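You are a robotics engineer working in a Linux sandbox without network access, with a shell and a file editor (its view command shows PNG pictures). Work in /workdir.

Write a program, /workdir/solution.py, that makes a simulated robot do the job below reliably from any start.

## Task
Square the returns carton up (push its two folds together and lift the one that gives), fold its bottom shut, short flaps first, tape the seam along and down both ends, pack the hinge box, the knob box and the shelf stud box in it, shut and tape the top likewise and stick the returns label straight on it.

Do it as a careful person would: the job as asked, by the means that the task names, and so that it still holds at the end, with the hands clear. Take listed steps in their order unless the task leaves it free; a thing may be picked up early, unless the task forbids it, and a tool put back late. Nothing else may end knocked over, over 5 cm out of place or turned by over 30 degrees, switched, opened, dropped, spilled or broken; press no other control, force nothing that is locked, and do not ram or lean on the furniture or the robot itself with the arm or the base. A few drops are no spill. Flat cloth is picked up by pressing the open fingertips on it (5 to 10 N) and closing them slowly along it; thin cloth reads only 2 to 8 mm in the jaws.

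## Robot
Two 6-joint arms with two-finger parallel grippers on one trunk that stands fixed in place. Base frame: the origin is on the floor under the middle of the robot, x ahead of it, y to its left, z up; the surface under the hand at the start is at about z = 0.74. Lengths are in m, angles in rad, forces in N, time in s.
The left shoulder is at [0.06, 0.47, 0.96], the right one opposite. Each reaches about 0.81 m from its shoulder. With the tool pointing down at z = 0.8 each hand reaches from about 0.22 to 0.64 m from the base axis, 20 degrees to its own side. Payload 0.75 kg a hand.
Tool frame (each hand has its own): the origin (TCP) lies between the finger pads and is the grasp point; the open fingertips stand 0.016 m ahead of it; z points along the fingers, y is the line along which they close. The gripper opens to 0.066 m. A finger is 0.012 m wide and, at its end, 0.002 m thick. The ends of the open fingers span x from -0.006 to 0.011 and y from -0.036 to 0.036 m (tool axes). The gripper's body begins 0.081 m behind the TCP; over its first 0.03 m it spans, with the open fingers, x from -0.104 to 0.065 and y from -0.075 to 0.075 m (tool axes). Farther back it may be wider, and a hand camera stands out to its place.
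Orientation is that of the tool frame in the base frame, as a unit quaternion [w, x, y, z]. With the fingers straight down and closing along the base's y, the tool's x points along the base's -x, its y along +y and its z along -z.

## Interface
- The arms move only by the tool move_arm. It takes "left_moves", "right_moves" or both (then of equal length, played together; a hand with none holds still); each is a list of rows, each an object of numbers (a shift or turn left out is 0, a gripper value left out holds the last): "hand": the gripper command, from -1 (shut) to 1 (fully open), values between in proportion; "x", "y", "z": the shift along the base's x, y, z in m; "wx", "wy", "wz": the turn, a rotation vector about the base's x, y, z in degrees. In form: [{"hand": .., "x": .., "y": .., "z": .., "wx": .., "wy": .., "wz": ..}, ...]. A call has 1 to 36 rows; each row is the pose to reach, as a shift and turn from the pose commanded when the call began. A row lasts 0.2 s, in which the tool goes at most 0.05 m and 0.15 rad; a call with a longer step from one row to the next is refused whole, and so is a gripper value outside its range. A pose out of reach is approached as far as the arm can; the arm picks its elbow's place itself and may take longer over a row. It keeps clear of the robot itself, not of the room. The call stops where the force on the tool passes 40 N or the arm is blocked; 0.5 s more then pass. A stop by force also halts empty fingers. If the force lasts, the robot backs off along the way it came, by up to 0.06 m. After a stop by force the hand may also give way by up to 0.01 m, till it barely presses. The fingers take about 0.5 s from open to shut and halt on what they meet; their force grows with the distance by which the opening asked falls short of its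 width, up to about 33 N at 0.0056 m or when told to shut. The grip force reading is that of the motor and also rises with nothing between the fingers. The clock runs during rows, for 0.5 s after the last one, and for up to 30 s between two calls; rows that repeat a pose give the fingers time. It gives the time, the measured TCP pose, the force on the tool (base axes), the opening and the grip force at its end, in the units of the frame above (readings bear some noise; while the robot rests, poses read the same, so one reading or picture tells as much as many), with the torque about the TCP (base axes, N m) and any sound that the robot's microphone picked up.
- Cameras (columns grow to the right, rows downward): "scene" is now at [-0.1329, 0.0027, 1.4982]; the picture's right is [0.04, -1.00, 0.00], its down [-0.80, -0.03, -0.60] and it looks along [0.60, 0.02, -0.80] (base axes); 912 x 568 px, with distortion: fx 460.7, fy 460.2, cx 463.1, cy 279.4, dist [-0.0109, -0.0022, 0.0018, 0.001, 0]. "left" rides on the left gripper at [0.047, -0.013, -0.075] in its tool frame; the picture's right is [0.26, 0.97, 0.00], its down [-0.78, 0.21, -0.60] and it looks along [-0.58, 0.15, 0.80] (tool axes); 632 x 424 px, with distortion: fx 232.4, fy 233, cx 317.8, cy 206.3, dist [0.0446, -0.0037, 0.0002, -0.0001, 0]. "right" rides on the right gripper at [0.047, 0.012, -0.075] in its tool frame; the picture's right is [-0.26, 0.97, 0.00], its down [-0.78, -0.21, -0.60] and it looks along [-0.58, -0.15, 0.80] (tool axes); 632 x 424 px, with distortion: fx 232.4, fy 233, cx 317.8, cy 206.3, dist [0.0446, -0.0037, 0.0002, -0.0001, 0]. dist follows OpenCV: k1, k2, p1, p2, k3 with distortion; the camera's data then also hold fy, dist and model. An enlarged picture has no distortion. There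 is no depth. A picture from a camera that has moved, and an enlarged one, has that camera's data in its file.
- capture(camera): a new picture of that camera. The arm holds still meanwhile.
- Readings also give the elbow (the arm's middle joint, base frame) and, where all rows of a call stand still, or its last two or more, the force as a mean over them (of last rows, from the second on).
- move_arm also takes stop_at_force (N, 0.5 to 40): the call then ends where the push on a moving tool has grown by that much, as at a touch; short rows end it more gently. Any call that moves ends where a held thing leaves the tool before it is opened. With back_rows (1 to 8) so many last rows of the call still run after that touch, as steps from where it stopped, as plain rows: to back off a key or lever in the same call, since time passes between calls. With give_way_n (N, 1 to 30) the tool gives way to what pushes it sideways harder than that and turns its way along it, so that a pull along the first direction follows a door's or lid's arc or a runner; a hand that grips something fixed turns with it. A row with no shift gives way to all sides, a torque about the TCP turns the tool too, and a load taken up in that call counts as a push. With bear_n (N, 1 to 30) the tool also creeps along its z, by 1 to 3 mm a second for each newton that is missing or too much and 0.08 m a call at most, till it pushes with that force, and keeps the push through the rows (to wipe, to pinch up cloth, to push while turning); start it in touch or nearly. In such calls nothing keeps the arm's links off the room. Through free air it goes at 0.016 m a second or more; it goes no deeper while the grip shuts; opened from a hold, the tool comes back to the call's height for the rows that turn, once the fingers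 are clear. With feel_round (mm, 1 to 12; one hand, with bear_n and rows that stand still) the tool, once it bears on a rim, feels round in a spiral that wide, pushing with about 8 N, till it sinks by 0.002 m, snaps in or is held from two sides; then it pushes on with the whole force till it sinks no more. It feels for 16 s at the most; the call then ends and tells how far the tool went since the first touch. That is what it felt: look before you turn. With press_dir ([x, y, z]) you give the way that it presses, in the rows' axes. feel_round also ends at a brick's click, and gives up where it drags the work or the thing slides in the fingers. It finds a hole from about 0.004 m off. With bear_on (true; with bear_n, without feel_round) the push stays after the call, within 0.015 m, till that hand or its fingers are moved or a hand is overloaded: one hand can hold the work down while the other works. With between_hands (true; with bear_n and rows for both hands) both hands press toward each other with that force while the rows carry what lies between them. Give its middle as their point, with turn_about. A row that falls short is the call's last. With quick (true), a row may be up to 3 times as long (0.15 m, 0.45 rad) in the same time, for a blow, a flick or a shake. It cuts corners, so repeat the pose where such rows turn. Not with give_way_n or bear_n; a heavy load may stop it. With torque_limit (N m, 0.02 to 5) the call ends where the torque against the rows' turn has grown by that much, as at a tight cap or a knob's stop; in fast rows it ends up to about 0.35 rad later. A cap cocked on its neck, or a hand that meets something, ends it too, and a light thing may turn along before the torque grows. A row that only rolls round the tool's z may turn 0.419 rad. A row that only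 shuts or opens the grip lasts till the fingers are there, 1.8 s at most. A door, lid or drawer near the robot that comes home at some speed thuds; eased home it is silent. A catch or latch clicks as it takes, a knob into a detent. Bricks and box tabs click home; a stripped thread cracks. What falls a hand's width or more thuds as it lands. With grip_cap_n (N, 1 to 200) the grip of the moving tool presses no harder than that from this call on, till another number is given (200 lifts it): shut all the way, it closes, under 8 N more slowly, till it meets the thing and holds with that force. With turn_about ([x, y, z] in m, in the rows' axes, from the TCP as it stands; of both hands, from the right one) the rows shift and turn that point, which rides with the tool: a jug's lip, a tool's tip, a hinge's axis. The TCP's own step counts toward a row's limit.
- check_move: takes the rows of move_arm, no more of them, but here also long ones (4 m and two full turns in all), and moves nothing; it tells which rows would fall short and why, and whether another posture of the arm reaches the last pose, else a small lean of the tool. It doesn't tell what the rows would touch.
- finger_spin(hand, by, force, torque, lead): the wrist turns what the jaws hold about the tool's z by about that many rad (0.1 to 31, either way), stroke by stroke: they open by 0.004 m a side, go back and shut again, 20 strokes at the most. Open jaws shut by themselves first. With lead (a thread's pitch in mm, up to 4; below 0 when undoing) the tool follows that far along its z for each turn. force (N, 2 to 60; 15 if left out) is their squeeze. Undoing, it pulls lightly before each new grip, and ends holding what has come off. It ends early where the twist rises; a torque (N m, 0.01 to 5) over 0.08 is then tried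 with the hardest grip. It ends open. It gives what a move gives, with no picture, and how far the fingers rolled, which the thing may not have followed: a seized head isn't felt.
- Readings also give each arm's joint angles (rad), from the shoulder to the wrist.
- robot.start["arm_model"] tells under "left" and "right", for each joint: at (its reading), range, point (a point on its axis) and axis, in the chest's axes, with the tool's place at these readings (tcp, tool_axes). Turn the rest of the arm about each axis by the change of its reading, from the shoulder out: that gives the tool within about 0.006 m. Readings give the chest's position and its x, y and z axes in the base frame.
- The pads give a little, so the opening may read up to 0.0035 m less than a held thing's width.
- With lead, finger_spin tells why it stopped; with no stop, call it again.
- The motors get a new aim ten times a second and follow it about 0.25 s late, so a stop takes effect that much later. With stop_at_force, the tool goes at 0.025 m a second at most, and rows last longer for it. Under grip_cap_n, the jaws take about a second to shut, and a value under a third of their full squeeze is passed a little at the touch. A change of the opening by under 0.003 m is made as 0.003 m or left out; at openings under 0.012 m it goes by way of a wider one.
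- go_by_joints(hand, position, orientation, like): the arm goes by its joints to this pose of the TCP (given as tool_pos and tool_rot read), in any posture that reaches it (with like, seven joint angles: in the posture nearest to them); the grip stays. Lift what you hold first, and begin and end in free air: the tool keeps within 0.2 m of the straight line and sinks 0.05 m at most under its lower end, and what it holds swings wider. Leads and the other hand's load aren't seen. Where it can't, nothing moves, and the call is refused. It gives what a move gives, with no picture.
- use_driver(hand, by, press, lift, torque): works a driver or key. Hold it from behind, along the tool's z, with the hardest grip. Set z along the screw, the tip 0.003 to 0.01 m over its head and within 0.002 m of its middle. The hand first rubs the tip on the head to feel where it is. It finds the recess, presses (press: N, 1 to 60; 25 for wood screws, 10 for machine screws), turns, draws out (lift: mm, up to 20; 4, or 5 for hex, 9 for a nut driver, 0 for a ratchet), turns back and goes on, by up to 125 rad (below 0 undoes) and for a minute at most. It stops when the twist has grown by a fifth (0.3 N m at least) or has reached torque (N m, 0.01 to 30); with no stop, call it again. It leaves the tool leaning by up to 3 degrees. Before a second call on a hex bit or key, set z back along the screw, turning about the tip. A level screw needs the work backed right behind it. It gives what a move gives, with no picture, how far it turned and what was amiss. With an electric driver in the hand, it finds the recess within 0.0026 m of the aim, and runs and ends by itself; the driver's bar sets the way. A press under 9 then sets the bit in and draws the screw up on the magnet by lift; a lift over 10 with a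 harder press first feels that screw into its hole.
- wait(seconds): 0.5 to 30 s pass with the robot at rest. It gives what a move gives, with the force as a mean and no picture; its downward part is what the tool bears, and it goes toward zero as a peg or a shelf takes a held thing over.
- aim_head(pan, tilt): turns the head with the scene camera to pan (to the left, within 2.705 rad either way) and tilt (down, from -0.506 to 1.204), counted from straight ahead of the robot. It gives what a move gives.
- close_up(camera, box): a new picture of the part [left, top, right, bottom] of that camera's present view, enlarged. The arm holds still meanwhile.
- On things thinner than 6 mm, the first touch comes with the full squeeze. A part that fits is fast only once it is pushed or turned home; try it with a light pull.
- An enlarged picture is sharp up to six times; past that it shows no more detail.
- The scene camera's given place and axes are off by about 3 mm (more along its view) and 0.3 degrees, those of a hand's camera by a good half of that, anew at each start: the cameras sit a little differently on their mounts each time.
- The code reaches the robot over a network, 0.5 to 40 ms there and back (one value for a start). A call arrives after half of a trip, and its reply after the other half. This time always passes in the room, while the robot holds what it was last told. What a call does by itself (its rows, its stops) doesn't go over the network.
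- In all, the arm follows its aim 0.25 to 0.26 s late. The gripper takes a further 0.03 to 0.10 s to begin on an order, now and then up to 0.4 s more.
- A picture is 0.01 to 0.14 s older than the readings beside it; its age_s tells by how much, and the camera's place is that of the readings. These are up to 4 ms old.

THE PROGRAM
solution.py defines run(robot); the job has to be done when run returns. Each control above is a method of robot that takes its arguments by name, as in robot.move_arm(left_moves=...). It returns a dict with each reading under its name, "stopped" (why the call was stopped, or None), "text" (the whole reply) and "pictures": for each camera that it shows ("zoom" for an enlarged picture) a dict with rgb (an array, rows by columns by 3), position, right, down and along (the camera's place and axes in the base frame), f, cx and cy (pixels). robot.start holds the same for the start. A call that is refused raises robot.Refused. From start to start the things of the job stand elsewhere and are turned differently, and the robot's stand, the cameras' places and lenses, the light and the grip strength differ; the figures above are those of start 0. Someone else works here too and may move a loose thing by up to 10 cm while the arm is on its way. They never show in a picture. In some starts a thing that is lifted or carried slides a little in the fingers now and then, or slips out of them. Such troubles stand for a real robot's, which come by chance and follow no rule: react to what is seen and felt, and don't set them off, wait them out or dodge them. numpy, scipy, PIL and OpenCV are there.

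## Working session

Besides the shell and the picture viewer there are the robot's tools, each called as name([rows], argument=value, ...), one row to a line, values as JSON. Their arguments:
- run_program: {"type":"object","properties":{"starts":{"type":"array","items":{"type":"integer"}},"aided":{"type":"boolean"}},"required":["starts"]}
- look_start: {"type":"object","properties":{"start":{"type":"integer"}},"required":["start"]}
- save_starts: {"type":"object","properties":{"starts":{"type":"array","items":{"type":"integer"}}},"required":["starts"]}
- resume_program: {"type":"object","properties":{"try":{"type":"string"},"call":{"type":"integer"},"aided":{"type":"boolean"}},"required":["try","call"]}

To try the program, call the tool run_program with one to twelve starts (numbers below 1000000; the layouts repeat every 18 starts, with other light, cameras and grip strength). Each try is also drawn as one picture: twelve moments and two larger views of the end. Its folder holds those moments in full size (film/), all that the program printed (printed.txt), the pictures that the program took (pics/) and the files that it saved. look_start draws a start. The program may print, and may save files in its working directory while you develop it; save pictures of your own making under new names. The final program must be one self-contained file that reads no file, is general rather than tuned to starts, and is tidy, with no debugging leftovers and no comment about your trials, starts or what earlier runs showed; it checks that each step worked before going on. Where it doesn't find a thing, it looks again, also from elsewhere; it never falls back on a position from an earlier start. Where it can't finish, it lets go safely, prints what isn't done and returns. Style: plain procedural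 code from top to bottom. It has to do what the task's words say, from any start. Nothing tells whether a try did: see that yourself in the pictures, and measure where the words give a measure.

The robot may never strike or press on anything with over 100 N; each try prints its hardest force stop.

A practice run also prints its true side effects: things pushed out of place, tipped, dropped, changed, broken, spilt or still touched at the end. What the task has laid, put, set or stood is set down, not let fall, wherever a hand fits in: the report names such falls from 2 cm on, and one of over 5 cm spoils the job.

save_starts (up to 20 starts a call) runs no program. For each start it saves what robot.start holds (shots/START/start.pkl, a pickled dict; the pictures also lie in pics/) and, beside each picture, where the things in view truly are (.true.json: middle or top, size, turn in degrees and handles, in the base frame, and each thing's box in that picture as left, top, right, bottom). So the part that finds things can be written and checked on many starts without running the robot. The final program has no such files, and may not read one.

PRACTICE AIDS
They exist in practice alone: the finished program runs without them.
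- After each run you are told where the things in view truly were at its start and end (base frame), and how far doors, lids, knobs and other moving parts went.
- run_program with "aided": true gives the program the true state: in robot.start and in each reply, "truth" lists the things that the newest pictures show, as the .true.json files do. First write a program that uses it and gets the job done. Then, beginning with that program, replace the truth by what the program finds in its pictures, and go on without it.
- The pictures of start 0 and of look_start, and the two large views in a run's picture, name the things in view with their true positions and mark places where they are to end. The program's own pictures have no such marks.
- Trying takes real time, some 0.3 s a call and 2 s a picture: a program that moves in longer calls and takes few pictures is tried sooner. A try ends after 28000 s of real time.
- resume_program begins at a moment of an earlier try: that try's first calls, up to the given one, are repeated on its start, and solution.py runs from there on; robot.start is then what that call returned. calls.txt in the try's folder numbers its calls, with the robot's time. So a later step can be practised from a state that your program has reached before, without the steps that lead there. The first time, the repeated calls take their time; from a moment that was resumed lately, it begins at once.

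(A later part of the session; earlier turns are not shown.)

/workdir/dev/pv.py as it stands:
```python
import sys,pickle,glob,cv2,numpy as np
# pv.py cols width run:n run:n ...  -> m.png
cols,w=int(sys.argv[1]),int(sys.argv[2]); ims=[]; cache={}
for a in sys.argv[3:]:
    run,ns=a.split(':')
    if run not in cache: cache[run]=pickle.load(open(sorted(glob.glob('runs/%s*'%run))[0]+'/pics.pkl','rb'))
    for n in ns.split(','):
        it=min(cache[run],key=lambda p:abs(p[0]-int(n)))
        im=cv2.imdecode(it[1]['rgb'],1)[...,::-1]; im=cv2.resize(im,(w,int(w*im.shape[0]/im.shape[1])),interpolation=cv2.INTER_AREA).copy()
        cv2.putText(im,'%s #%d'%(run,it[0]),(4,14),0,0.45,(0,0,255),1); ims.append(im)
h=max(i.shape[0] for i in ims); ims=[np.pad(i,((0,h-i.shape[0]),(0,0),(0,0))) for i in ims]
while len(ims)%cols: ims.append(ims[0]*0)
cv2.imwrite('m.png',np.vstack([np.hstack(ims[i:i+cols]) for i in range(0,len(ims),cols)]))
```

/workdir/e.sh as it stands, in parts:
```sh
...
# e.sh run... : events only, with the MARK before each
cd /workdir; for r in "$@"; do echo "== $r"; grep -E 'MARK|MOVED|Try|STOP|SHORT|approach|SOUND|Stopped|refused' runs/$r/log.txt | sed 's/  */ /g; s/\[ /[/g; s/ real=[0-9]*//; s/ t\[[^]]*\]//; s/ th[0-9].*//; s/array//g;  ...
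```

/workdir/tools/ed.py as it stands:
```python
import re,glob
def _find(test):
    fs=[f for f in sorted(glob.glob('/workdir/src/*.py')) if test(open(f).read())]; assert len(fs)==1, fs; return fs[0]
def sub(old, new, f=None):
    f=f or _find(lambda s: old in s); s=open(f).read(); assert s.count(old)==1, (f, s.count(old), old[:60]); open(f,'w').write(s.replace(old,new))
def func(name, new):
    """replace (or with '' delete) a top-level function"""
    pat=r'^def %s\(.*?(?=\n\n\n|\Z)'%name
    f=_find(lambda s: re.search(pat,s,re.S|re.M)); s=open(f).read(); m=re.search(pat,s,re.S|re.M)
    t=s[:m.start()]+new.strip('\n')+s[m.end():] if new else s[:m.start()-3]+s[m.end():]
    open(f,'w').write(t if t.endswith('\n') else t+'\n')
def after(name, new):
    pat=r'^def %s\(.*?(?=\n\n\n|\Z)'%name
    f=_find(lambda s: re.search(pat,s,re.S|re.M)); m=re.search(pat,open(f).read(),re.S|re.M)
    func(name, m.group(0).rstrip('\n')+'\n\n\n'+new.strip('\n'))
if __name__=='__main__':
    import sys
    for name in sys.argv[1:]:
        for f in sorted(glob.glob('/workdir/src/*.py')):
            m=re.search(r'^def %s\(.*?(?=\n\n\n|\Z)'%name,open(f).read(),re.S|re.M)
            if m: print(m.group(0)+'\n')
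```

run_program(starts=[2,3,8,27,30,32,34,35,36,37], aided=true)

```text
start 2: the program ran to its end; ended at 1576 s after 1395 calls; force stops 0; side effects: none; picture: runs/142_start2/film.png
truly, at the start (base frame, m): returns carton middle [0.482, -0.081, 0.742], turned -95.0 degrees; hinge box middle [0.424, 0.277, 0.759], turned 153.0 degrees; returns carton inside top [0.437, -0.078, 0.818], turned -95.0 degrees; knob box middle [0.405, 0.121, 0.759], turned -10.0 degrees; shelf stud box middle [0.553, 0.091, 0.754], turned 23.0 degrees; returns label middle [0.602, 0.258, 0.815], turned -66.0 degrees; returns carton back bottom flap middle [0.381, -0.223, 0.751], turned to 0.0 degrees (shut 90.0, open 0.0); returns carton front bottom flap middle [0.393, -0.074, 0.742], turned to 0.0 degrees (shut 90.0, open 0.0); returns carton left bottom flap middle [0.4, -0.039, 0.748], turned to 0.0 degrees (shut 90.0, open 0.0); returns carton back wall middle [0.469, -0.231, 0.751], turned to 178.0 degrees (shut 90.0, open 0.0); returns carton left wall middle [0.485, -0.046, 0.748], turned to 2.0 degrees (shut 90.0, open 0.0); label feeder middle [0.626, 0.268, 0.777], turned -66.0 degrees; returns carton back top flap middle [0.558, -0.238, 0.751], turned to 0.0 degrees (shut 90.0, open 0.0); returns carton left top flap middle [0.569, -0.053, 0.748], turned to 0.0 degrees (shut 90.0, open 0.0); returns carton front top flap middle [0.57, -0.088, 0.742], turned to 0.0 degrees (shut 90.0, open 0.0)
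truly, at the end (base frame, m): returns carton middle [0.399, -0.058, 0.792], turned 162.0 degrees; knob box middle [0.414, 0.013, 0.801], turned 74.0 degrees; returns label middle [0.448, 0.04, 0.846], turned -104.0 degrees; blue tape gun middle [0.502, -0.455, 0.769], turned 7.0 degrees
truly, parts that move: returns carton back bottom flap turns from 90 (shut) to 0 (open) degrees: 0 at the start, -9.6 to 90.4 on the way, 89.9 at the end; returns carton front bottom flap turns from 90 (shut) to 0 (open) degrees: 0 at the start, 0 to 90.4 on the way, 89.9 at the end; returns carton left bottom flap turns from 90 (shut) to 0 (open) degrees: 0 at the start, -11.6 to 150.7 on the way, 89.7 at the end; returns carton back wall turns from 90 (shut) to 0 (open) degrees: 178 at the start, 45 to 178 on the way, 91.1 at the end; returns carton left wall turns from 90 (shut) to 0 (open) degrees: 2 at the start, 2 to 135 on the way, 88.9 at the end; returns carton back top flap turns from 90 (shut) to 0 (open) degrees: 0 at the start, -113.2 to 90.4 on the way, 90.2 at the end; returns carton left top flap turns from 90 (shut) to 0 (open) degrees: 0 at the start, -1.4 to 153.1 on the way, 92.8 at the end; returns carton front top flap turns from 90 (shut) to 0 (open) degrees: 0 at the start, -114.1 to 90.5 on the way, 90 at the end
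   MOVED #58 hinge box [-29.  38.   0.] -1 hand 0.08
   MOVED #59 hinge box [-27.  35.   0.] 0 hand 0.09
Trying again, because the hinge box is not under the hand
Trying again, because the carton has stayed flat
The carton is packed, taped and labelled.

start 3: the program ran to its end; ended at 575 s after 468 calls; force stops 0; side effects: none; picture: runs/142_start3/film.png
truly, at the start (base frame, m): returns carton middle [0.389, -0.041, 0.742], turned -114.0 degrees; hinge box middle [0.442, 0.133, 0.759], turned -9.0 degrees; returns carton inside top [0.348, -0.023, 0.818], turned -114.0 degrees; knob box middle [0.26, 0.187, 0.759], turned -75.0 degrees; shelf stud box middle [0.32, 0.311, 0.754], turned -73.0 degrees; returns label middle [0.451, 0.263, 0.815], turned -75.0 degrees; label feeder middle [0.476, 0.269, 0.777], turned -75.0 degrees; returns carton left wall middle [0.403, -0.008, 0.748], turned to 2.0 degrees (shut 90.0, open 0.0); returns carton left bottom flap middle [0.326, 0.026, 0.748], turned to 0.0 degrees (shut 90.0, open 0.0); returns carton front bottom flap middle [0.308, -0.005, 0.742], turned to 0.0 degrees (shut 90.0, open 0.0); returns carton back wall middle [0.329, -0.178, 0.751], turned to 178.0 degrees (shut 90.0, open 0.0); returns carton back bottom flap middle [0.247, -0.142, 0.751], turned to 0.0 degrees (shut 90.0, open 0.0); returns carton left top flap middle [0.481, -0.043, 0.748], turned to 0.0 degrees (shut 90.0, open 0.0); returns carton front top flap middle [0.47, -0.077, 0.742], turned to 0.0 degrees (shut 90.0, open 0.0); returns carton back top flap middle [0.41, -0.214, 0.751], turned to 0.0 degrees (shut 90.0, open 0.0); leaflet middle [0.702, -0.026, 0.873], turned -94.0 degrees
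truly, at the end (base frame, m): returns carton middle [0.341, -0.068, 0.866], turned -15.0 degrees; hinge box middle [0.436, 0.534, 0.759], turned 60.0 degrees; returns carton inside top [0.361, 0.007, 0.911], turned -15.0 degrees; knob box middle [0.278, 0.536, 0.759], turned -120.0 degrees; shelf stud box middle [0.316, 0.417, 0.754], turned -150.0 degrees; returns label middle [0.451, 0.263, 0.815], turned -75.0 degrees; blue tape gun middle [0.406, -0.412, 0.769], turned -7.0 degrees
truly, parts that move: returns carton left wall turns from 90 (shut) to 0 (open) degrees: 2 at the start, 2 to 135 on the way, 87.8 at the end; returns carton left bottom flap turns from 90 (shut) to 0 (open) degrees: 0 at the start, -6.8 to 150.4 on the way, 91.2 at the end; returns carton front bottom flap turns from 90 (shut) to 0 (open) degrees: 0 at the start, -0.6 to 90.4 on the way, 90.3 at the end; returns carton back wall turns from 90 (shut) to 0 (open) degrees: 178 at the start, 45 to 178 on the way, 92.2 at the end; returns carton back bottom flap turns from 90 (shut) to 0 (open) degrees: 0 at the start, -5 to 90.4 on the way, 90.3 at the end; returns carton left top flap turns from 90 (shut) to 0 (open) degrees: 0 at the start, -1.4 to 0 on the way, -1.3 at the end; returns carton front top flap turns from 90 (shut) to 0 (open) degrees: 0 at the start, -1.7 to 4 on the way, 0.7 at the end; returns carton back top flap turns from 90 (shut) to 0 (open) degrees: 0 at the start, -0.6 to 8.3 on the way, 1.5 at the end
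   MOVED #87 knob box [-23. -42.   0.] 0 hand 0.07
   MOVED #88 knob box [-15. -28.   0.] -2 hand 0.09
Trying again, because the knob box is not under the hand
   MOVED #111 knob box [57. 28.  0.] 0 hand 0.07
Trying again, because the tape gun lies out of reach
Trying again, because the tape gun lies out of reach
Stopped, because the tape gun lies out of reach. Not done: taping its bottom, packing the boxes, folding its top shut, taping its top, labelling it.

start 8: the program ran to its end; ended at 1601 s after 1404 calls; force stops 0; side effects: none; picture: runs/142_start8/film.png
truly, at the start (base frame, m): returns carton middle [0.421, -0.145, 0.742], turned -117.0 degrees; hinge box middle [0.334, 0.161, 0.759], turned -1.0 degrees; returns carton inside top [0.381, -0.125, 0.818], turned -117.0 degrees; knob box middle [0.467, 0.048, 0.759], turned -174.0 degrees; shelf stud box middle [0.596, -0.041, 0.754], turned -97.0 degrees; returns label middle [0.574, 0.117, 0.815], turned -91.0 degrees; returns carton back wall middle [0.353, -0.279, 0.751], turned to 178.0 degrees (shut 90.0, open 0.0); returns carton back bottom flap middle [0.274, -0.239, 0.751], turned to 0.0 degrees (shut 90.0, open 0.0); returns carton back top flap middle [0.432, -0.319, 0.751], turned to 0.0 degrees (shut 90.0, open 0.0); returns carton front bottom flap middle [0.342, -0.105, 0.742], turned to 0.0 degrees (shut 90.0, open 0.0); returns carton left wall middle [0.437, -0.114, 0.748], turned to 2.0 degrees (shut 90.0, open 0.0); returns carton left bottom flap middle [0.361, -0.076, 0.748], turned to 0.0 degrees (shut 90.0, open 0.0); returns carton front top flap middle [0.5, -0.186, 0.742], turned to 0.0 degrees (shut 90.0, open 0.0); returns carton left top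 flap middle [0.513, -0.153, 0.748], turned to 0.0 degrees (shut 90.0, open 0.0); label feeder middle [0.6, 0.117, 0.777], turned -91.0 degrees; leaflet middle [0.749, -0.246, 0.873], turned -89.0 degrees
truly, at the end (base frame, m): returns carton middle [0.384, -0.104, 0.792], turned 162.0 degrees; knob box middle [0.403, -0.04, 0.801], turned -106.0 degrees; returns label middle [0.42, -0.003, 0.845], turned -108.0 degrees; blue tape gun middle [0.529, -0.566, 0.769], turned 1.0 degrees
truly, parts that move: returns carton back wall turns from 90 (shut) to 0 (open) degrees: 178 at the start, 45 to 178 on the way, 90.8 at the end; returns carton back bottom flap turns from 90 (shut) to 0 (open) degrees: 0 at the start, -9.2 to 90.4 on the way, 90 at the end; returns carton back top flap turns from 90 (shut) to 0 (open) degrees: 0 at the start, -116.8 to 90.3 on the way, 90.2 at the end; returns carton front bottom flap turns from 90 (shut) to 0 (open) degrees: 0 at the start, -0.1 to 90.4 on the way, 90 at the end; returns carton left wall turns from 90 (shut) to 0 (open) degrees: 2 at the start, 2 to 135 on the way, 89.2 at the end; returns carton left bottom flap turns from 90 (shut) to 0 (open) degrees: 0 at the start, -6.6 to 151.4 on the way, 89.7 at the end; returns carton front top flap turns from 90 (shut) to 0 (open) degrees: 0 at the start, -100.3 to 90.4 on the way, 90 at the end; returns carton left top flap turns from 90 (shut) to 0 (open) degrees: 0 at the start, -1.4 to 156.4 on the way, 94.6 at the end
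   STOP #749 stopped in row 1 (left hand): the held thing left the tool; the commanded pose is now the measured one
Trying again, because the shelf stud box has slipped
The carton is packed, taped and labelled.

start 27: the program ran to its end; ended at 1498 s after 1302 calls; force stops 1, the hardest at 40 N; side effects: none; picture: runs/142_start27/film.png
truly, at the start (base frame, m): returns carton middle [0.306, -0.247, 0.742], turned -90.0 degrees; hinge box middle [0.245, 0.158, 0.759], turned -104.0 degrees; returns carton inside top [0.262, -0.247, 0.818], turned -90.0 degrees; knob box middle [0.239, -0.03, 0.759], turned 106.0 degrees; shelf stud box middle [0.402, -0.079, 0.754], turned -23.0 degrees; returns label middle [0.365, 0.119, 0.815], turned -54.0 degrees; label feeder middle [0.386, 0.134, 0.777], turned -54.0 degrees; returns carton back top flap middle [0.395, -0.397, 0.751], turned to 0.0 degrees (shut 90.0, open 0.0); returns carton back wall middle [0.306, -0.397, 0.751], turned to 178.0 degrees (shut 90.0, open 0.0); returns carton front top flap middle [0.395, -0.247, 0.742], turned to 0.0 degrees (shut 90.0, open 0.0); returns carton left top flap middle [0.392, -0.212, 0.748], turned to 0.0 degrees (shut 90.0, open 0.0); returns carton left wall middle [0.307, -0.212, 0.748], turned to 2.0 degrees (shut 90.0, open 0.0); leaflet middle [0.609, -0.269, 0.873], turned -92.0 degrees; returns carton back bottom flap middle [0.217, -0.397, 0.751], turned to 0.0 degrees (shut 90.0, open 0.0); returns carton front bottom flap middle [0.218, -0.247, 0.742], turned to 0.0 degrees (shut 90.0, open 0.0); returns carton left bottom flap middle [0.222, -0.212, 0.748], turned to 0.0 degrees (shut 90.0, open 0.0)
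truly, at the end (base frame, m): returns carton middle [0.336, -0.196, 0.792], turned 174.0 degrees; knob box middle [0.344, -0.127, 0.802], turned -93.0 degrees; returns label middle [0.374, 0.13, 0.815], turned -50.0 degrees; blue tape gun middle [0.359, -0.663, 0.769], turned -13.0 degrees
truly, parts that move: returns carton back top flap turns from 90 (shut) to 0 (open) degrees: 0 at the start, -109.8 to 90.3 on the way, 90.2 at the end; returns carton back wall turns from 90 (shut) to 0 (open) degrees: 178 at the start, 45.4 to 178 on the way, 92.6 at the end; returns carton front top flap turns from 90 (shut) to 0 (open) degrees: 0 at the start, -114.2 to 90.4 on the way, 90.1 at the end; returns carton left top flap turns from 90 (shut) to 0 (open) degrees: 0 at the start, -1.4 to 156.1 on the way, 94.3 at the end; returns carton left wall turns from 90 (shut) to 0 (open) degrees: 2 at the start, 2 to 134.6 on the way, 87.4 at the end; returns carton back bottom flap turns from 90 (shut) to 0 (open) degrees: 0 at the start, -7.9 to 90.4 on the way, 90 at the end; returns carton front bottom flap turns from 90 (shut) to 0 (open) degrees: 0 at the start, -0.3 to 90.4 on the way, 90 at the end; returns carton left bottom flap turns from 90 (shut) to 0 (open) degrees: 0 at the start, -8.3 to 151.7 on the way, 89.7 at the end
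   STOP #728 stopped in row 1 (left hand): the force on the tool passed its limit at 40 N (the readings are from after the stop); the commanded pose i
Trying again, because the carton has been moved
   MOVED #852 knob box [12.  2.  0.] -1 hand 0.15
Trying again, because the carton has been moved
Trying again, because an arm falls short
Stopped, because an arm falls short. Not done: taping its top, labelling it.

start 30: the program ran to its end; ended at 1270 s after 1139 calls; force stops 0; side effects: none; picture: runs/142_start30/film.png
truly, at the start (base frame, m): hinge box middle [0.503, -0.082, 0.759], turned -149.0 degrees; returns carton inside top [0.467, -0.253, 0.818], turned -110.0 degrees; knob box middle [0.487, 0.038, 0.759], turned 85.0 degrees; shelf stud box middle [0.358, -0.124, 0.754], turned -162.0 degrees; returns label middle [0.578, 0.049, 0.815], turned -80.0 degrees; returns carton back wall middle [0.459, -0.409, 0.751], turned to 178.0 degrees (shut 90.0, open 0.0); returns carton back bottom flap middle [0.376, -0.379, 0.751], turned to 0.0 degrees (shut 90.0, open 0.0); returns carton right bottom flap middle [0.367, -0.414, 0.744], turned to -0.0 degrees (shut 90.0, open 0.0); returns carton front bottom flap middle [0.426, -0.238, 0.742], turned to 0.0 degrees (shut 90.0, open 0.0); returns carton back top flap middle [0.543, -0.439, 0.751], turned to 0.0 degrees (shut 90.0, open 0.0); returns carton left bottom flap middle [0.441, -0.206, 0.748], turned to 0.0 degrees (shut 90.0, open 0.0); returns carton left wall middle [0.521, -0.235, 0.748], turned to 2.0 degrees (shut 90.0, open 0.0); returns carton front top flap middle [0.593, -0.298, 0.742], turned to 0.0 degrees (shut 90.0, open 0.0); returns carton left top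 flap middle [0.601, -0.263, 0.748], turned to 0.0 degrees (shut 90.0, open 0.0); leaflet middle [0.78, -0.385, 0.873], turned -85.0 degrees; blue tape gun middle [0.494, -0.665, 0.769], turned 3.0 degrees
truly, at the end (base frame, m): returns carton middle [0.364, -0.082, 0.792], turned 149.0 degrees; hinge box middle [0.435, 0.106, 0.759], turned 168.0 degrees; knob box middle [0.454, 0.343, 0.759], turned 31.0 degrees; shelf stud box middle [0.376, -0.003, 0.76], turned -121.0 degrees; returns label middle [0.578, 0.049, 0.815], turned -80.0 degrees; blue tape gun middle [0.489, -0.66, 0.769], turned 6.0 degrees
truly, parts that move: returns carton back wall turns from 90 (shut) to 0 (open) degrees: 178 at the start, 45 to 178 on the way, 92.6 at the end; returns carton back bottom flap turns from 90 (shut) to 0 (open) degrees: 0 at the start, -7.9 to 90.3 on the way, 90.1 at the end; returns carton right bottom flap turns from 90 (shut) to 0 (open) degrees: -0 at the start, -7.8 to 149.4 on the way, 89.8 at the end; returns carton front bottom flap turns from 90 (shut) to 0 (open) degrees: 0 at the start, -0.1 to 90.3 on the way, 90 at the end; returns carton back top flap turns from 90 (shut) to 0 (open) degrees: 0 at the start, -87.2 to 7.6 on the way, -46.1 at the end; returns carton left bottom flap turns from 90 (shut) to 0 (open) degrees: 0 at the start, -8.4 to 134.6 on the way, 89.8 at the end; returns carton left wall turns from 90 (shut) to 0 (open) degrees: 2 at the start, 2 to 135 on the way, 87.4 at the end; returns carton front top flap turns from 90 (shut) to 0 (open) degrees: 0 at the start, -114 to 7.1 on the way, -62.4 at the end
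l; the commanded pose is now the measured one
Trying again, because the hinge box has slipped
   MOVED #269 hinge box [10. 18.  0.] 8 hand 0.04
Trying again, because the carton has stayed flat
   MOVED #398 hinge box [ 3. 38.  0.] -1 hand 0.29
   MOVED #410 hinge box [-8. 43.  0.] -6 hand 0.23
Trying again, because the left hand has missed the carton
Trying again, because the left hand has missed the carton
Trying again, because the carton has been moved
Trying again, because no hand can get at the hinge box
Trying again, because no hand can get at the hinge box
Stopped, because no hand can get at the hinge box. Not done: packing the boxes, folding its top shut, taping its top, labelling it.

start 32: the program ran to its end; ended at 1606 s after 1497 calls; force stops 0; side effects: none; picture: runs/142_start32/film.png
truly, at the start (base frame, m): returns carton middle [0.433, -0.163, 0.742], turned -123.0 degrees; hinge box middle [0.256, 0.103, 0.759], turned -142.0 degrees; returns carton inside top [0.396, -0.138, 0.818], turned -123.0 degrees; knob box middle [0.315, 0.276, 0.759], turned 125.0 degrees; shelf stud box middle [0.534, 0.024, 0.754], turned 62.0 degrees; returns label middle [0.47, 0.175, 0.815], turned -90.0 degrees; label feeder middle [0.496, 0.175, 0.777], turned -90.0 degrees; returns carton front bottom flap middle [0.359, -0.114, 0.742], turned to 0.0 degrees (shut 90.0, open 0.0); returns carton left bottom flap middle [0.381, -0.087, 0.748], turned to 0.0 degrees (shut 90.0, open 0.0); returns carton back bottom flap middle [0.276, -0.239, 0.751], turned to 0.0 degrees (shut 90.0, open 0.0); returns carton left wall middle [0.452, -0.133, 0.748], turned to 2.0 degrees (shut 90.0, open 0.0); returns carton back wall middle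 [0.35, -0.288, 0.751], turned to 178.0 degrees (shut 90.0, open 0.0); returns carton left top flap middle [0.523, -0.18, 0.748], turned to 0.0 degrees (shut 90.0, open 0.0); returns carton front top flap middle [0.507, -0.212, 0.742], turned to 0.0 degrees (shut 90.0, open 0.0); returns carton back top flap middle [0.425, -0.337, 0.751], turned to 0.0 degrees (shut 90.0, open 0.0)
truly, at the end (base frame, m): returns carton middle [0.385, -0.095, 0.792], turned 160.0 degrees; knob box middle [0.407, -0.03, 0.802], turned 72.0 degrees; returns label middle [0.429, 0.005, 0.845], turned -107.0 degrees; blue tape gun middle [0.396, -0.538, 0.769], turned 12.0 degrees
truly, parts that move: returns carton front bottom flap turns from 90 (shut) to 0 (open) degrees: 0 at the start, -0.1 to 90.3 on the way, 90 at the end; returns carton left bottom flap turns from 90 (shut) to 0 (open) degrees: 0 at the start, -7.9 to 149 on the way, 89.7 at the end; returns carton back bottom flap turns from 90 (shut) to 0 (open) degrees: 0 at the start, -10.7 to 90.4 on the way, 90 at the end; returns carton left wall turns from 90 (shut) to 0 (open) degrees: 2 at the start, 2 to 135 on the way, 90.3 at the end; returns carton back wall turns from 90 (shut) to 0 (open) degrees: 178 at the start, 45 to 178 on the way, 89.7 at the end; returns carton left top flap turns from 90 (shut) to 0 (open) degrees: 0 at the start, -1.4 to 156.2 on the way, 94.4 at the end; returns carton front top flap turns from 90 (shut) to 0 (open) degrees: 0 at the start, -112 to 90.3 on the way, 90 at the end; returns carton back top flap turns from 90 (shut) to 0 (open) degrees: 0 at the start, -109.7 to 90.3 on the way, 90.2 at the end
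   STOP #945 stopped in row 3 (left hand): the held thing left the tool; the commanded pose is now the measured one
Trying again, because the knob box has slipped
   MOVED #991 shelf stud box [-12.   0.   0.] -3 hand 0.17
The carton is packed, taped and labelled.

start 34: the program ran to its end; ended at 666 s after 566 calls; force stops 0; side effects: none; picture: runs/142_start34/film.png
truly, at the start (base frame, m): returns carton middle [0.36, -0.122, 0.742], turned -83.0 degrees; hinge box middle [0.246, 0.186, 0.759], turned -93.0 degrees; returns carton inside top [0.316, -0.128, 0.818], turned -83.0 degrees; knob box middle [0.382, 0.051, 0.759], turned 143.0 degrees; shelf stud box middle [0.436, 0.148, 0.754], turned 124.0 degrees; returns label middle [0.535, 0.127, 0.815], turned -98.0 degrees; returns carton left wall middle [0.356, -0.088, 0.748], turned to 2.0 degrees (shut 90.0, open 0.0); returns carton left bottom flap middle [0.272, -0.098, 0.748], turned to 0.0 degrees (shut 90.0, open 0.0); returns carton front bottom flap middle [0.272, -0.133, 0.742], turned to 0.0 degrees (shut 90.0, open 0.0); returns carton left top flap middle [0.44, -0.077, 0.748], turned to 0.0 degrees (shut 90.0, open 0.0); returns carton front top flap middle [0.448, -0.112, 0.742], turned to 0.0 degrees (shut 90.0, open 0.0); returns carton back wall middle [0.378, -0.271, 0.751], turned to 178.0 degrees (shut 90.0, open 0.0); returns carton back bottom flap middle [0.29, -0.282, 0.751], turned to 0.0 degrees (shut 90.0, open 0.0); returns carton back top flap middle [0.466, -0.26, 0.751], turned to 0.0 degrees (shut 90.0, open 0.0); label feeder middle [0.56, 0.123, 0.777], turned -98.0 degrees; blue tape gun middle [0.383, -0.475, 0.769], turned 14.0 degrees
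truly, at the end (base frame, m): returns carton middle [0.338, 0.02, 0.742], turned -85.0 degrees; hinge box middle [0.27, 0.324, 0.759], turned -1.0 degrees; returns carton inside top [0.294, 0.016, 0.818], turned -85.0 degrees; knob box middle [0.372, 0.44, 0.759], turned 29.0 degrees; shelf stud box middle [0.434, 0.361, 0.754], turned 30.0 degrees; returns label middle [0.535, 0.127, 0.815], turned -98.0 degrees; blue tape gun middle [0.383, -0.475, 0.769], turned 14.0 degrees
truly, parts that move: returns carton left wall turns from 90 (shut) to 0 (open) degrees: 2 at the start, 2 to 94.2 on the way, 41.3 at the end; returns carton left bottom flap turns from 90 (shut) to 0 (open) degrees: 0 at the start, 0 to 0 on the way, 0 at the end; returns carton front bottom flap turns from 90 (shut) to 0 (open) degrees: 0 at the start, 0 to 0 on the way, 0 at the end; returns carton left top flap turns from 90 (shut) to 0 (open) degrees: 0 at the start, 0 to 0 on the way, 0 at the end; returns carton front top flap turns from 90 (shut) to 0 (open) degrees: 0 at the start, 0 to 0.6 on the way, 0.6 at the end; returns carton back wall turns from 90 (shut) to 0 (open) degrees: 178 at the start, 85.8 to 178 on the way, 138.7 at the end; returns carton back bottom flap turns from 90 (shut) to 0 (open) degrees: 0 at the start, -0.2 to 0 on the way, -0.2 at the end; returns carton back top flap turns from 90 (shut) to 0 (open) degrees: 0 at the start, 0 to 0.5 on the way, 0.5 at the end
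   MOVED #96 hinge box [ 24. -40.   0.] 0 hand 0.07
   MOVED #216 returns carton [13.  0.  0.] 3 hand 0.21
Trying again, because the carton has been moved
Trying again, because the carton has been moved
Stopped, because I cannot find the carton. Not done: folding its bottom shut, taping its bottom, packing the boxes, folding its top shut, taping its t

start 35: the program ran to its end; ended at 1559 s after 1384 calls; force stops 0; side effects: none; picture: runs/142_start35/film.png
truly, at the start (base frame, m): returns carton middle [0.428, -0.191, 0.742], turned -60.0 degrees; hinge box middle [0.348, 0.117, 0.759], turned -89.0 degrees; returns carton inside top [0.39, -0.214, 0.818], turned -60.0 degrees; knob box middle [0.381, 0.0, 0.759], turned -128.0 degrees; shelf stud box middle [0.492, 0.038, 0.754], turned -81.0 degrees; returns label middle [0.635, 0.173, 0.815], turned -88.0 degrees; returns carton left bottom flap middle [0.337, -0.204, 0.748], turned to 0.0 degrees (shut 90.0, open 0.0); returns carton left wall middle [0.411, -0.161, 0.748], turned to 2.0 degrees (shut 90.0, open 0.0); returns carton front bottom flap middle [0.352, -0.236, 0.742], turned to 0.0 degrees (shut 90.0, open 0.0); returns carton left top flap middle [0.484, -0.118, 0.748], turned to 0.0 degrees (shut 90.0, open 0.0); returns carton front top flap middle [0.505, -0.147, 0.742], turned to 0.0 degrees (shut 90.0, open 0.0); returns carton back bottom flap middle [0.427, -0.365, 0.751], turned to 0.0 degrees (shut 90.0, open 0.0); returns carton back wall middle [0.504, -0.321, 0.751], turned to 178.0 degrees (shut 90.0, open 0.0); label feeder middle [0.661, 0.174, 0.777], turned -88.0 degrees; returns carton back top flap middle [0.581, -0.276, 0.751], turned to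 0.0 degrees (shut 90.0, open 0.0)
truly, at the end (base frame, m): returns carton middle [0.406, -0.04, 0.792], turned 159.0 degrees; knob box middle [0.427, 0.029, 0.801], turned -111.0 degrees; returns label middle [0.446, 0.056, 0.845], turned -106.0 degrees; blue tape gun middle [0.523, -0.516, 0.769], turned 23.0 degrees
truly, parts that move: returns carton left bottom flap turns from 90 (shut) to 0 (open) degrees: 0 at the start, -9 to 151.8 on the way, 89.7 at the end; returns carton left wall turns from 90 (shut) to 0 (open) degrees: 2 at the start, 2 to 135 on the way, 88.8 at the end; returns carton front bottom flap turns from 90 (shut) to 0 (open) degrees: 0 at the start, -0.2 to 90.4 on the way, 90 at the end; returns carton left top flap turns from 90 (shut) to 0 (open) degrees: 0 at the start, -1.5 to 149.1 on the way, 90.6 at the end; returns carton front top flap turns from 90 (shut) to 0 (open) degrees: 0 at the start, -98.3 to 90.4 on the way, 90 at the end; returns carton back bottom flap turns from 90 (shut) to 0 (open) degrees: 0 at the start, -7.8 to 90.3 on the way, 90 at the end; returns carton back wall turns from 90 (shut) to 0 (open) degrees: 178 at the start, 45 to 178 on the way, 91.2 at the end; returns carton back top flap turns from 90 (shut) to 0 (open) degrees: 0 at the start, -98.6 to 90.4 on the way, 90.2 at the end
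   MOVED #110 shelf stud box [ 50. -26.   0.] 2 hand 0.08
   MOVED #111 shelf stud box [ 28. -14.   0.] 1 hand 0.09
Trying again, because the shelf stud box is not under the hand
   MOVED #136 shelf stud box [-35.   8.   0.] 1 hand 0.05
Trying again, because the roller has not met the lid
Stopped, because the fingertip has missed the label. Not done: labelling it.

start 36: the program ran to its end; ended at 1466 s after 1272 calls; force stops 0; side effects: none; picture: runs/142_start36/film.png
truly, at the start (base frame, m): returns carton middle [0.375, -0.132, 0.742], turned -90.0 degrees; hinge box middle [0.338, 0.208, 0.759], turned -56.0 degrees; returns carton inside top [0.331, -0.133, 0.818], turned -90.0 degrees; knob box middle [0.325, 0.058, 0.759], turned 24.0 degrees; shelf stud box middle [0.531, 0.038, 0.754], turned 117.0 degrees; returns label middle [0.523, 0.204, 0.815], turned -117.0 degrees; returns carton left bottom flap middle [0.29, -0.098, 0.748], turned to 0.0 degrees (shut 90.0, open 0.0); returns carton front bottom flap middle [0.287, -0.133, 0.742], turned to 0.0 degrees (shut 90.0, open 0.0); returns carton left wall middle [0.375, -0.097, 0.748], turned to 2.0 degrees (shut 90.0, open 0.0); returns carton back bottom flap middle [0.288, -0.283, 0.751], turned to 0.0 degrees (shut 90.0, open 0.0); returns carton back wall middle [0.376, -0.282, 0.751], turned to 178.0 degrees (shut 90.0, open 0.0); returns carton left top flap middle [0.46, -0.097, 0.748], turned to 0.0 degrees (shut 90.0, open 0.0); returns carton front top flap middle [0.464, -0.132, 0.742], turned to 0.0 degrees (shut 90.0, open 0.0); label feeder middle [0.546, 0.193, 0.777], turned -117.0 degrees; returns carton back top flap middle [0.465, -0.282, 0.751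], turned to 0.0 degrees (shut 90.0, open 0.0)
truly, at the end (base frame, m): returns carton middle [0.387, -0.108, 0.792], turned 159.0 degrees; knob box middle [0.405, -0.045, 0.801], turned 73.0 degrees; returns label middle [0.427, -0.005, 0.846], turned -110.0 degrees; blue tape gun middle [0.499, -0.539, 0.769], turned 10.0 degrees
truly, parts that move: returns carton left bottom flap turns from 90 (shut) to 0 (open) degrees: 0 at the start, -8.8 to 151.8 on the way, 89.7 at the end; returns carton front bottom flap turns from 90 (shut) to 0 (open) degrees: 0 at the start, -0.7 to 90.4 on the way, 89.9 at the end; returns carton left wall turns from 90 (shut) to 0 (open) degrees: 2 at the start, 2 to 135 on the way, 87.5 at the end; returns carton back bottom flap turns from 90 (shut) to 0 (open) degrees: 0 at the start, -7.5 to 90.3 on the way, 89.9 at the end; returns carton back wall turns from 90 (shut) to 0 (open) degrees: 178 at the start, 45 to 178 on the way, 92.5 at the end; returns carton left top flap turns from 90 (shut) to 0 (open) degrees: 0 at the start, -1.4 to 157.6 on the way, 95.5 at the end; returns carton front top flap turns from 90 (shut) to 0 (open) degrees: 0 at the start, -105.3 to 90.5 on the way, 90 at the end; returns carton back top flap turns from 90 (shut) to 0 (open) degrees: 0 at the start, -118.2 to 90.2 on the way, 90.1 at the end
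The carton is packed, taped and labelled.

start 37: the program ran to its end; ended at 1792 s after 1619 calls; force stops 0; side effects: none; picture: runs/142_start37/film.png
truly, at the start (base frame, m): returns carton middle [0.434, -0.083, 0.742], turned -79.0 degrees; hinge box middle [0.262, 0.247, 0.759], turned 177.0 degrees; returns carton inside top [0.39, -0.092, 0.818], turned -79.0 degrees; knob box middle [0.282, 0.078, 0.759], turned 100.0 degrees; shelf stud box middle [0.428, 0.098, 0.754], turned -31.0 degrees; returns label middle [0.401, 0.241, 0.815], turned -64.0 degrees; label feeder middle [0.424, 0.252, 0.777], turned -64.0 degrees; returns carton left bottom flap middle [0.344, -0.065, 0.748], turned to 0.0 degrees (shut 90.0, open 0.0); returns carton front bottom flap middle [0.347, -0.1, 0.742], turned to 0.0 degrees (shut 90.0, open 0.0); returns carton left wall middle [0.427, -0.049, 0.748], turned to 2.0 degrees (shut 90.0, open 0.0); returns carton back bottom flap middle [0.375, -0.247, 0.751], turned to 0.0 degrees (shut 90.0, open 0.0); returns carton back wall middle [0.463, -0.23, 0.751], turned to 178.0 degrees (shut 90.0, open 0.0); returns carton left top flap middle [0.511, -0.032, 0.748], turned to 0.0 degrees (shut 90.0, open 0.0); returns carton front top flap middle [0.521, -0.066, 0.742], turned to 0.0 degrees (shut 90.0, open 0.0); returns carton back top flap middle [0.55, -0.213, 0.751], turned to 0.0 degrees (shut 90.0, open 0.0)
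truly, at the end (base frame, m): returns carton middle [0.429, 0.045, 0.792], turned -14.0 degrees; knob box middle [0.414, -0.024, 0.801], turned -104.0 degrees; returns label middle [0.424, -0.003, 0.846], turned -105.0 degrees; blue tape gun middle [0.5, -0.544, 0.769], turned 18.0 degrees
truly, parts that move: returns carton left bottom flap turns from 90 (shut) to 0 (open) degrees: 0 at the start, -8.2 to 147.3 on the way, 89.7 at the end; returns carton front bottom flap turns from 90 (shut) to 0 (open) degrees: 0 at the start, 0 to 90.3 on the way, 89.9 at the end; returns carton left wall turns from 90 (shut) to 0 (open) degrees: 2 at the start, 2 to 135 on the way, 91.3 at the end; returns carton back bottom flap turns from 90 (shut) to 0 (open) degrees: 0 at the start, -7.8 to 90.4 on the way, 89.9 at the end; returns carton back wall turns from 90 (shut) to 0 (open) degrees: 178 at the start, 45 to 178 on the way, 88.7 at the end; returns carton left top flap turns from 90 (shut) to 0 (open) degrees: 0 at the start, -1.9 to 155.8 on the way, 94.2 at the end; returns carton front top flap turns from 90 (shut) to 0 (open) degrees: 0 at the start, -114.9 to 90.3 on the way, 90 at the end; returns carton back top flap turns from 90 (shut) to 0 (open) degrees: 0 at the start, -97.3 to 90.4 on the way, 90.1 at the end
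   MOVED #1007 knob box [-12.  -1.   0.] -2 hand 0.15
   MOVED #1007 shelf stud box [-12.   1.   0.] -3 hand 0.16
The carton is packed, taped and labelled.
```

```bash
cd /workdir; grep -E "^   gun|gripped|MARK.*gun|Try|STOP|SHORT" runs/142_start3/log.txt | tr -s ' ' | cut -c1-70 | tail -16; echo; awk '/MARK [0-9]* push_folds/{f=1} f' runs/142_start34/log.txt | tr -s ' ' | sed 's/ real=[0-9]*//' | cut -c1-130 | head -24
```

```text
 gun [ 0.354 -0.39 ] -0 err [-1. 15.] 0.7 1
 gun [ 0.362 -0.402] -1 err [7. 3.] 0.5 1
Trying again, because the knob box is not under the hand
 gun [ 0.362 -0.402] -1 err [7. 3.] 0.4 1
 gun by hand [ 0.358 -0.406] -1 err [ 3. -1.] -0.3
 gripped o20.1 miss[0 0 0] lag-12 F6
MARK 348 take_gun t=458 real=681 O[ 0.361 -0.003 0.866] y-19.0 t[-0. -
 gun [ 0.414 -0.409] -7 err [8. 3.] 0.2 1
 gun [ 0.414 -0.409] -7 err [8. 3.] 0.1 1
Trying again, because the tape gun lies out of reach
 gun [ 0.414 -0.409] -7 err [8. 3.] -0.1 1
 gun [ 0.414 -0.409] -7 err [8. 3.] -0.1 1
Trying again, because the tape gun lies out of reach
 gun [ 0.414 -0.409] -7 err [8. 3.] -0.0 1
 gun [ 0.414 -0.409] -7 err [8. 3.] 0.1 1

MARK 209 push_folds t=252 O[ 0.327 -0.034 0.797] y-87.7 t[ 1. 0. -0.] th45.1 
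 carton #211 [ 0.321 -0.063] -88.0 [52.] m0.97 err [ -7. -29.] -0.3 th45.1 
 choose to_stand [ 0.34 -0.06] -90 25
 carton #214 [ 0.32 -0.064] -87.9 [] m0.96 err [ -7. -30.] -0.1 th45.1 
 MOVED #216 returns carton [13. 0. 0.] 3 hand 0.21
MARK 220 stand_up t=277 
 carton #221 [ 0.272 -0.057] -90.1 [60. 1. 1. -5. 6.] m0.87 
 choose to_fold_short [ 0.35 -0.05] -90 25
 carton #225 [ 0.272 -0.058] -89.3 [] m0.88 err [-70. -22.] -3.9 th42.8 
 carton #231 [ 0.276 -0.057] -91.2 [60. 1. 3. -3. 5.] m0.87 
 carton #234 [ 0.275 -0.058] -90.0 [] m0.88 err [-68. -22.] -4.5 th42.8 
 carton #240 [ 0.276 -0.056] -91.4 [61. 4. 4. -2. 7.] m0.87 
 carton #244 [ 0.275 -0.058] -91.0 [] m0.88 err [-68. -22.] -5.6 th42.8 
 carton #250 [ 0.245 -0.03 ] -85.5 [ 86. 7. -11. 0. -14.] m0.92 
 carton #253 [ 0.244 -0.028] -83.9 [] m0.93 err [-99. 8.] 1.5 th42.8 
 carton #259 [ 0.261 -0.03 ] -83.5 [ 87. 4. 3. -3. -12.] m0.91 
 carton #263 [ 0.263 -0.031] -85.6 [] m0.91 err [-79. 4.] -0.2 th42.8 
 carton #269 [ 0.262 -0.031] -83.4 [ 86. 8. 4. -3. -11.] m0.91 
 carton #272 [ 0.265 -0.033] -85.5 [] m0.91 err [-78. 3.] -0.1 th42.8 
 carton #278 [ 0.259 -0.033] -84.3 [ 85. 3. 1. -4. -11.] m0.91 
MARK 278 make_square t=371 
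 carton #279 [ 0.259 -0.026] -84.1 [ 87. 7. 2. 1. -16.] m0.91 
 carton #282 [ 0.259 -0.026] -84.1 [] m0.91 err [-83. 10.] 1.3 th42.8 
MARK 285 lay_short_flaps t=389 O[ 0.342 -0.036 0.795] y-85.4 t[ 1. 0.1 -0. ] th42.8 
```

```bash
cd /workdir && python3 dev/pv.py 4 340 142_start34:211,214,221 142_start3:450; grep calibration runs/142_start34/log.txt runs/142_start3/log.txt | cut -c1-150; grep -A4 "wall done" runs/142_start3/log.txt | tr -s ' ' | cut -c1-140; grep -B3 "wall done" runs/142_start3/log.txt | tr -s ' ' | cut -c1-140; python3 tools/ed.py find_carton fit lying_panels standing_panels; for s in runs/142_* runs/138_*; do grep -A1 "MARK.*push_folds" $s/log.txt | tail -1 | tr -s ' ' | sed 's/.*\] -[0-9.]* \[/[/'; done | paste -sd'|'
```

```text
runs/142_start34/log.txt:   calibration eye [ 1. -1.  0.] [ 0.2 -0.3 -0.1] [ 0.7 -0.3 -0.8 -3.   1.4  6.1] [ 0.3  0.4  0.5 -2.4 -0.4  0.8]
runs/142_start3/log.txt:   calibration eye [ 3. -2. -1.] [ 0.3  0.3 -0.2] [ 0.3  0.1 -0.2 -0.1  0.5  1. ] [ 0.3  0.1  0.3 -1.  -1.4 -1.7]
 wall done
 #444 [ 261 -392 -138] lag[ 2 5 -10] F[ 1 -1 -1] M-0.01 o12.9 TRUE [ 301. -397. -152.] t10 sw15 C[-5. 14.] 2
 gun [ 0.414 -0.409] -7 err [8. 3.] 0.2 1
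 gun [ 0.414 -0.409] -7 err [8. 3.] 0.1 1
Trying again, because the tape gun lies out of reach
 #437 [ 90 -1 -42] lag[-26 14 -5] F[5 0 1] M-0.80 o22.4 TRUE [130. 1. -40.] t64 sw3 C[-11. 3.] 2
 #438 [ 90 -1 -45] lag[-27 14 -6] F[ 6 -1 2] M-0.80 o22.4 TRUE [131. 3. -44.] t63 sw3 C[-11. 3.] 2
 #439 [85 3 66] lag[ 0 5 27] F[ 0 0 -7] M0.05 o19.8 TRUE [90. 18. 58.] t94 sw8 C[-5. 14.] 2
 wall done
def find_carton(picture, parts, guess, steps, stiffness=0.0):
    """Fits the carton to the card in view; the first values are x, y and yaw. A yaw far off the guess has to fit better."""
    drawings = draw(picture, S['drawings']) > 0
    card = patches(morph(picture['card'] & ~drawings, cv2.MORPH_OPEN, 3), 6)
    near = morph(draw(picture, parts(*guess)), cv2.MORPH_DILATE, 9)
    card = [mask for i, mask in enumerate(card) if i == 0 or near[mask].mean() > 0.7]
    if not card:
        return vec(*guess), 0
    card = np.any(card, axis=0)
    shift = on_level(picture, middle_of(card), 0.83) - on_level(picture, middle_of(near), 0.83) if near.any() else 0 * X
    layers = [(card, ~(picture['wood'] | picture['white'] & ~hull(card)), parts)]
    turned = lambda yaws: [(guess[0] + shift[0] * k, guess[1] + shift[1] * k, guess[2] + yaw, *guess[3:])
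                           for yaw in yaws for k in (0.5, 1)]
    found = fit(picture, layers, [guess] + turned((0, -15, 15)), steps, stiffness)
    if found[1] < 0.93:
        other = fit(picture, layers, turned((-30, 30, -45, 45, -60, 60, -75, 75, 90)), steps, stiffness)
        return other if other[1] > found[1] + 0.02 else found
    return found


def fit(picture, layers, guesses, steps, stiffness=0.0):
    """Fits shapes to masks. A layer is (mask, pixels that tell nothing, parts as a function of the values).

    Gives the best values and how well shapes and masks then overlap, from 0 to 1. A value that strays by its
    step from the first guess costs its stiffness, as a share of the masks' area.
    """
    weights = [np.where(mask, 1, np.where(hidden, 0, -1)).astype(np.float32) for mask, hidden, _ in layers]
    area = max(sum(mask.sum() for mask, _, _ in layers), 1)
    steps, first = vec(*steps), vec(*guesses[0])

    def cost(values):
        cover = 0
        for weight, (_, _, parts) in zip(weights, layers):
            canvas = draw(picture, parts(*values))
            x, y, w, h = cv2.boundingRect(canvas)
            cover += np.sum(weight[y:y + h, x:x + w] * canvas[y:y + h, x:x + w])
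        return np.sum(stiffness * ((values - first) / steps) ** 2) - cover / area

    values = min((vec(*guess) for guess in guesses), key=cost)
    for scale in (1, -0.5, 0.25):
        simplex = np.vstack([values, values + np.diag(steps * scale)])
        values = minimize(cost, values, method='Nelder-Mead',
                          options=dict(initial_simplex=simplex, maxfev=40 * len(values), fatol=2e-4, xatol=1e3)).x
    drawn = [draw(picture, parts(*values)) > 0 for _, _, parts in layers]
    both = sum((shape & mask).sum() for shape, (mask, _, _) in zip(drawn, layers))
    either = sum((np.where(hidden, False, shape) | mask).sum() for shape, (mask, hidden, _) in zip(drawn, layers))
    return values, both / max(either, 1)

def lying_panels(x, y, yaw, skew):
    """The carton on its front wall, with (x, y) under its middle."""
    u = heading(yaw)
    e = u * cos(skew) + Z * sin(skew)
    return panels(vec(x, y, TABLE + 0.004 + 0.075 * e[2]), u, e, heading(yaw + 90), [0] * 4, [0] * 4)

def standing_panels(z, x, y, yaw, skew, *flaps):
    return panels(vec(x, y, z), heading(yaw), heading(yaw + skew), Z, flaps, [0 if z == BOTTOM_UP else 90] * 4)

[45.] m0.97 err [ -2. -21.] -0.3 th43.4 |[49.] m0.97 err [ -7. -22.] -0.4 th44.1 |[51.] m0.97 err [ 4. -24.] -0.9 th45.6 |[51.] m0.97 err [ -4. -26.] 0.1 th48.8 |[47.] m0.97 err [ 2. -23.] -0.3 th44.6 |[52.] m0.97 err [ -7. -29.] -0.3 th45.1 |[44.] m0.96 err [ 1. -19.] 1.3 th43.4 |[47.] m0.97 err [ -4. -25.] -0.1 th43.8 |[45.] m0.97 err [ 3. -23.] -0.2 th43.4 |[48.] m0.97 err [ 3. -27.] -0.2 th45.8 |[45.] m0.97 err [ 4. -23.] -0.0 th43.8 |[48.] m0.96 err [ -5. -24.] -0.5 th44.5 |[50.] m0.97 err [ 5. -27.] 0.3 th47.6 |[49.] m0.97 err [ -5. -21.] -1.1 th44.8 |[45.] m0.97 err [ -2. -20.] 0.0 th43.2 |[50.] m0.98 err [ -9. -25.]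 0.4 th44.7 |[47.] m0.97 err [ 0. -18.] 0.3 th44.9 |[45.] m0.96 err [ 4. -22.] -1.4 th43.3 |[48.] m0.97 err [ 9. -27.] 0.5 th45.6 |[48.] m0.97 err [ 3. -27.] 0.2 th47.5 
```

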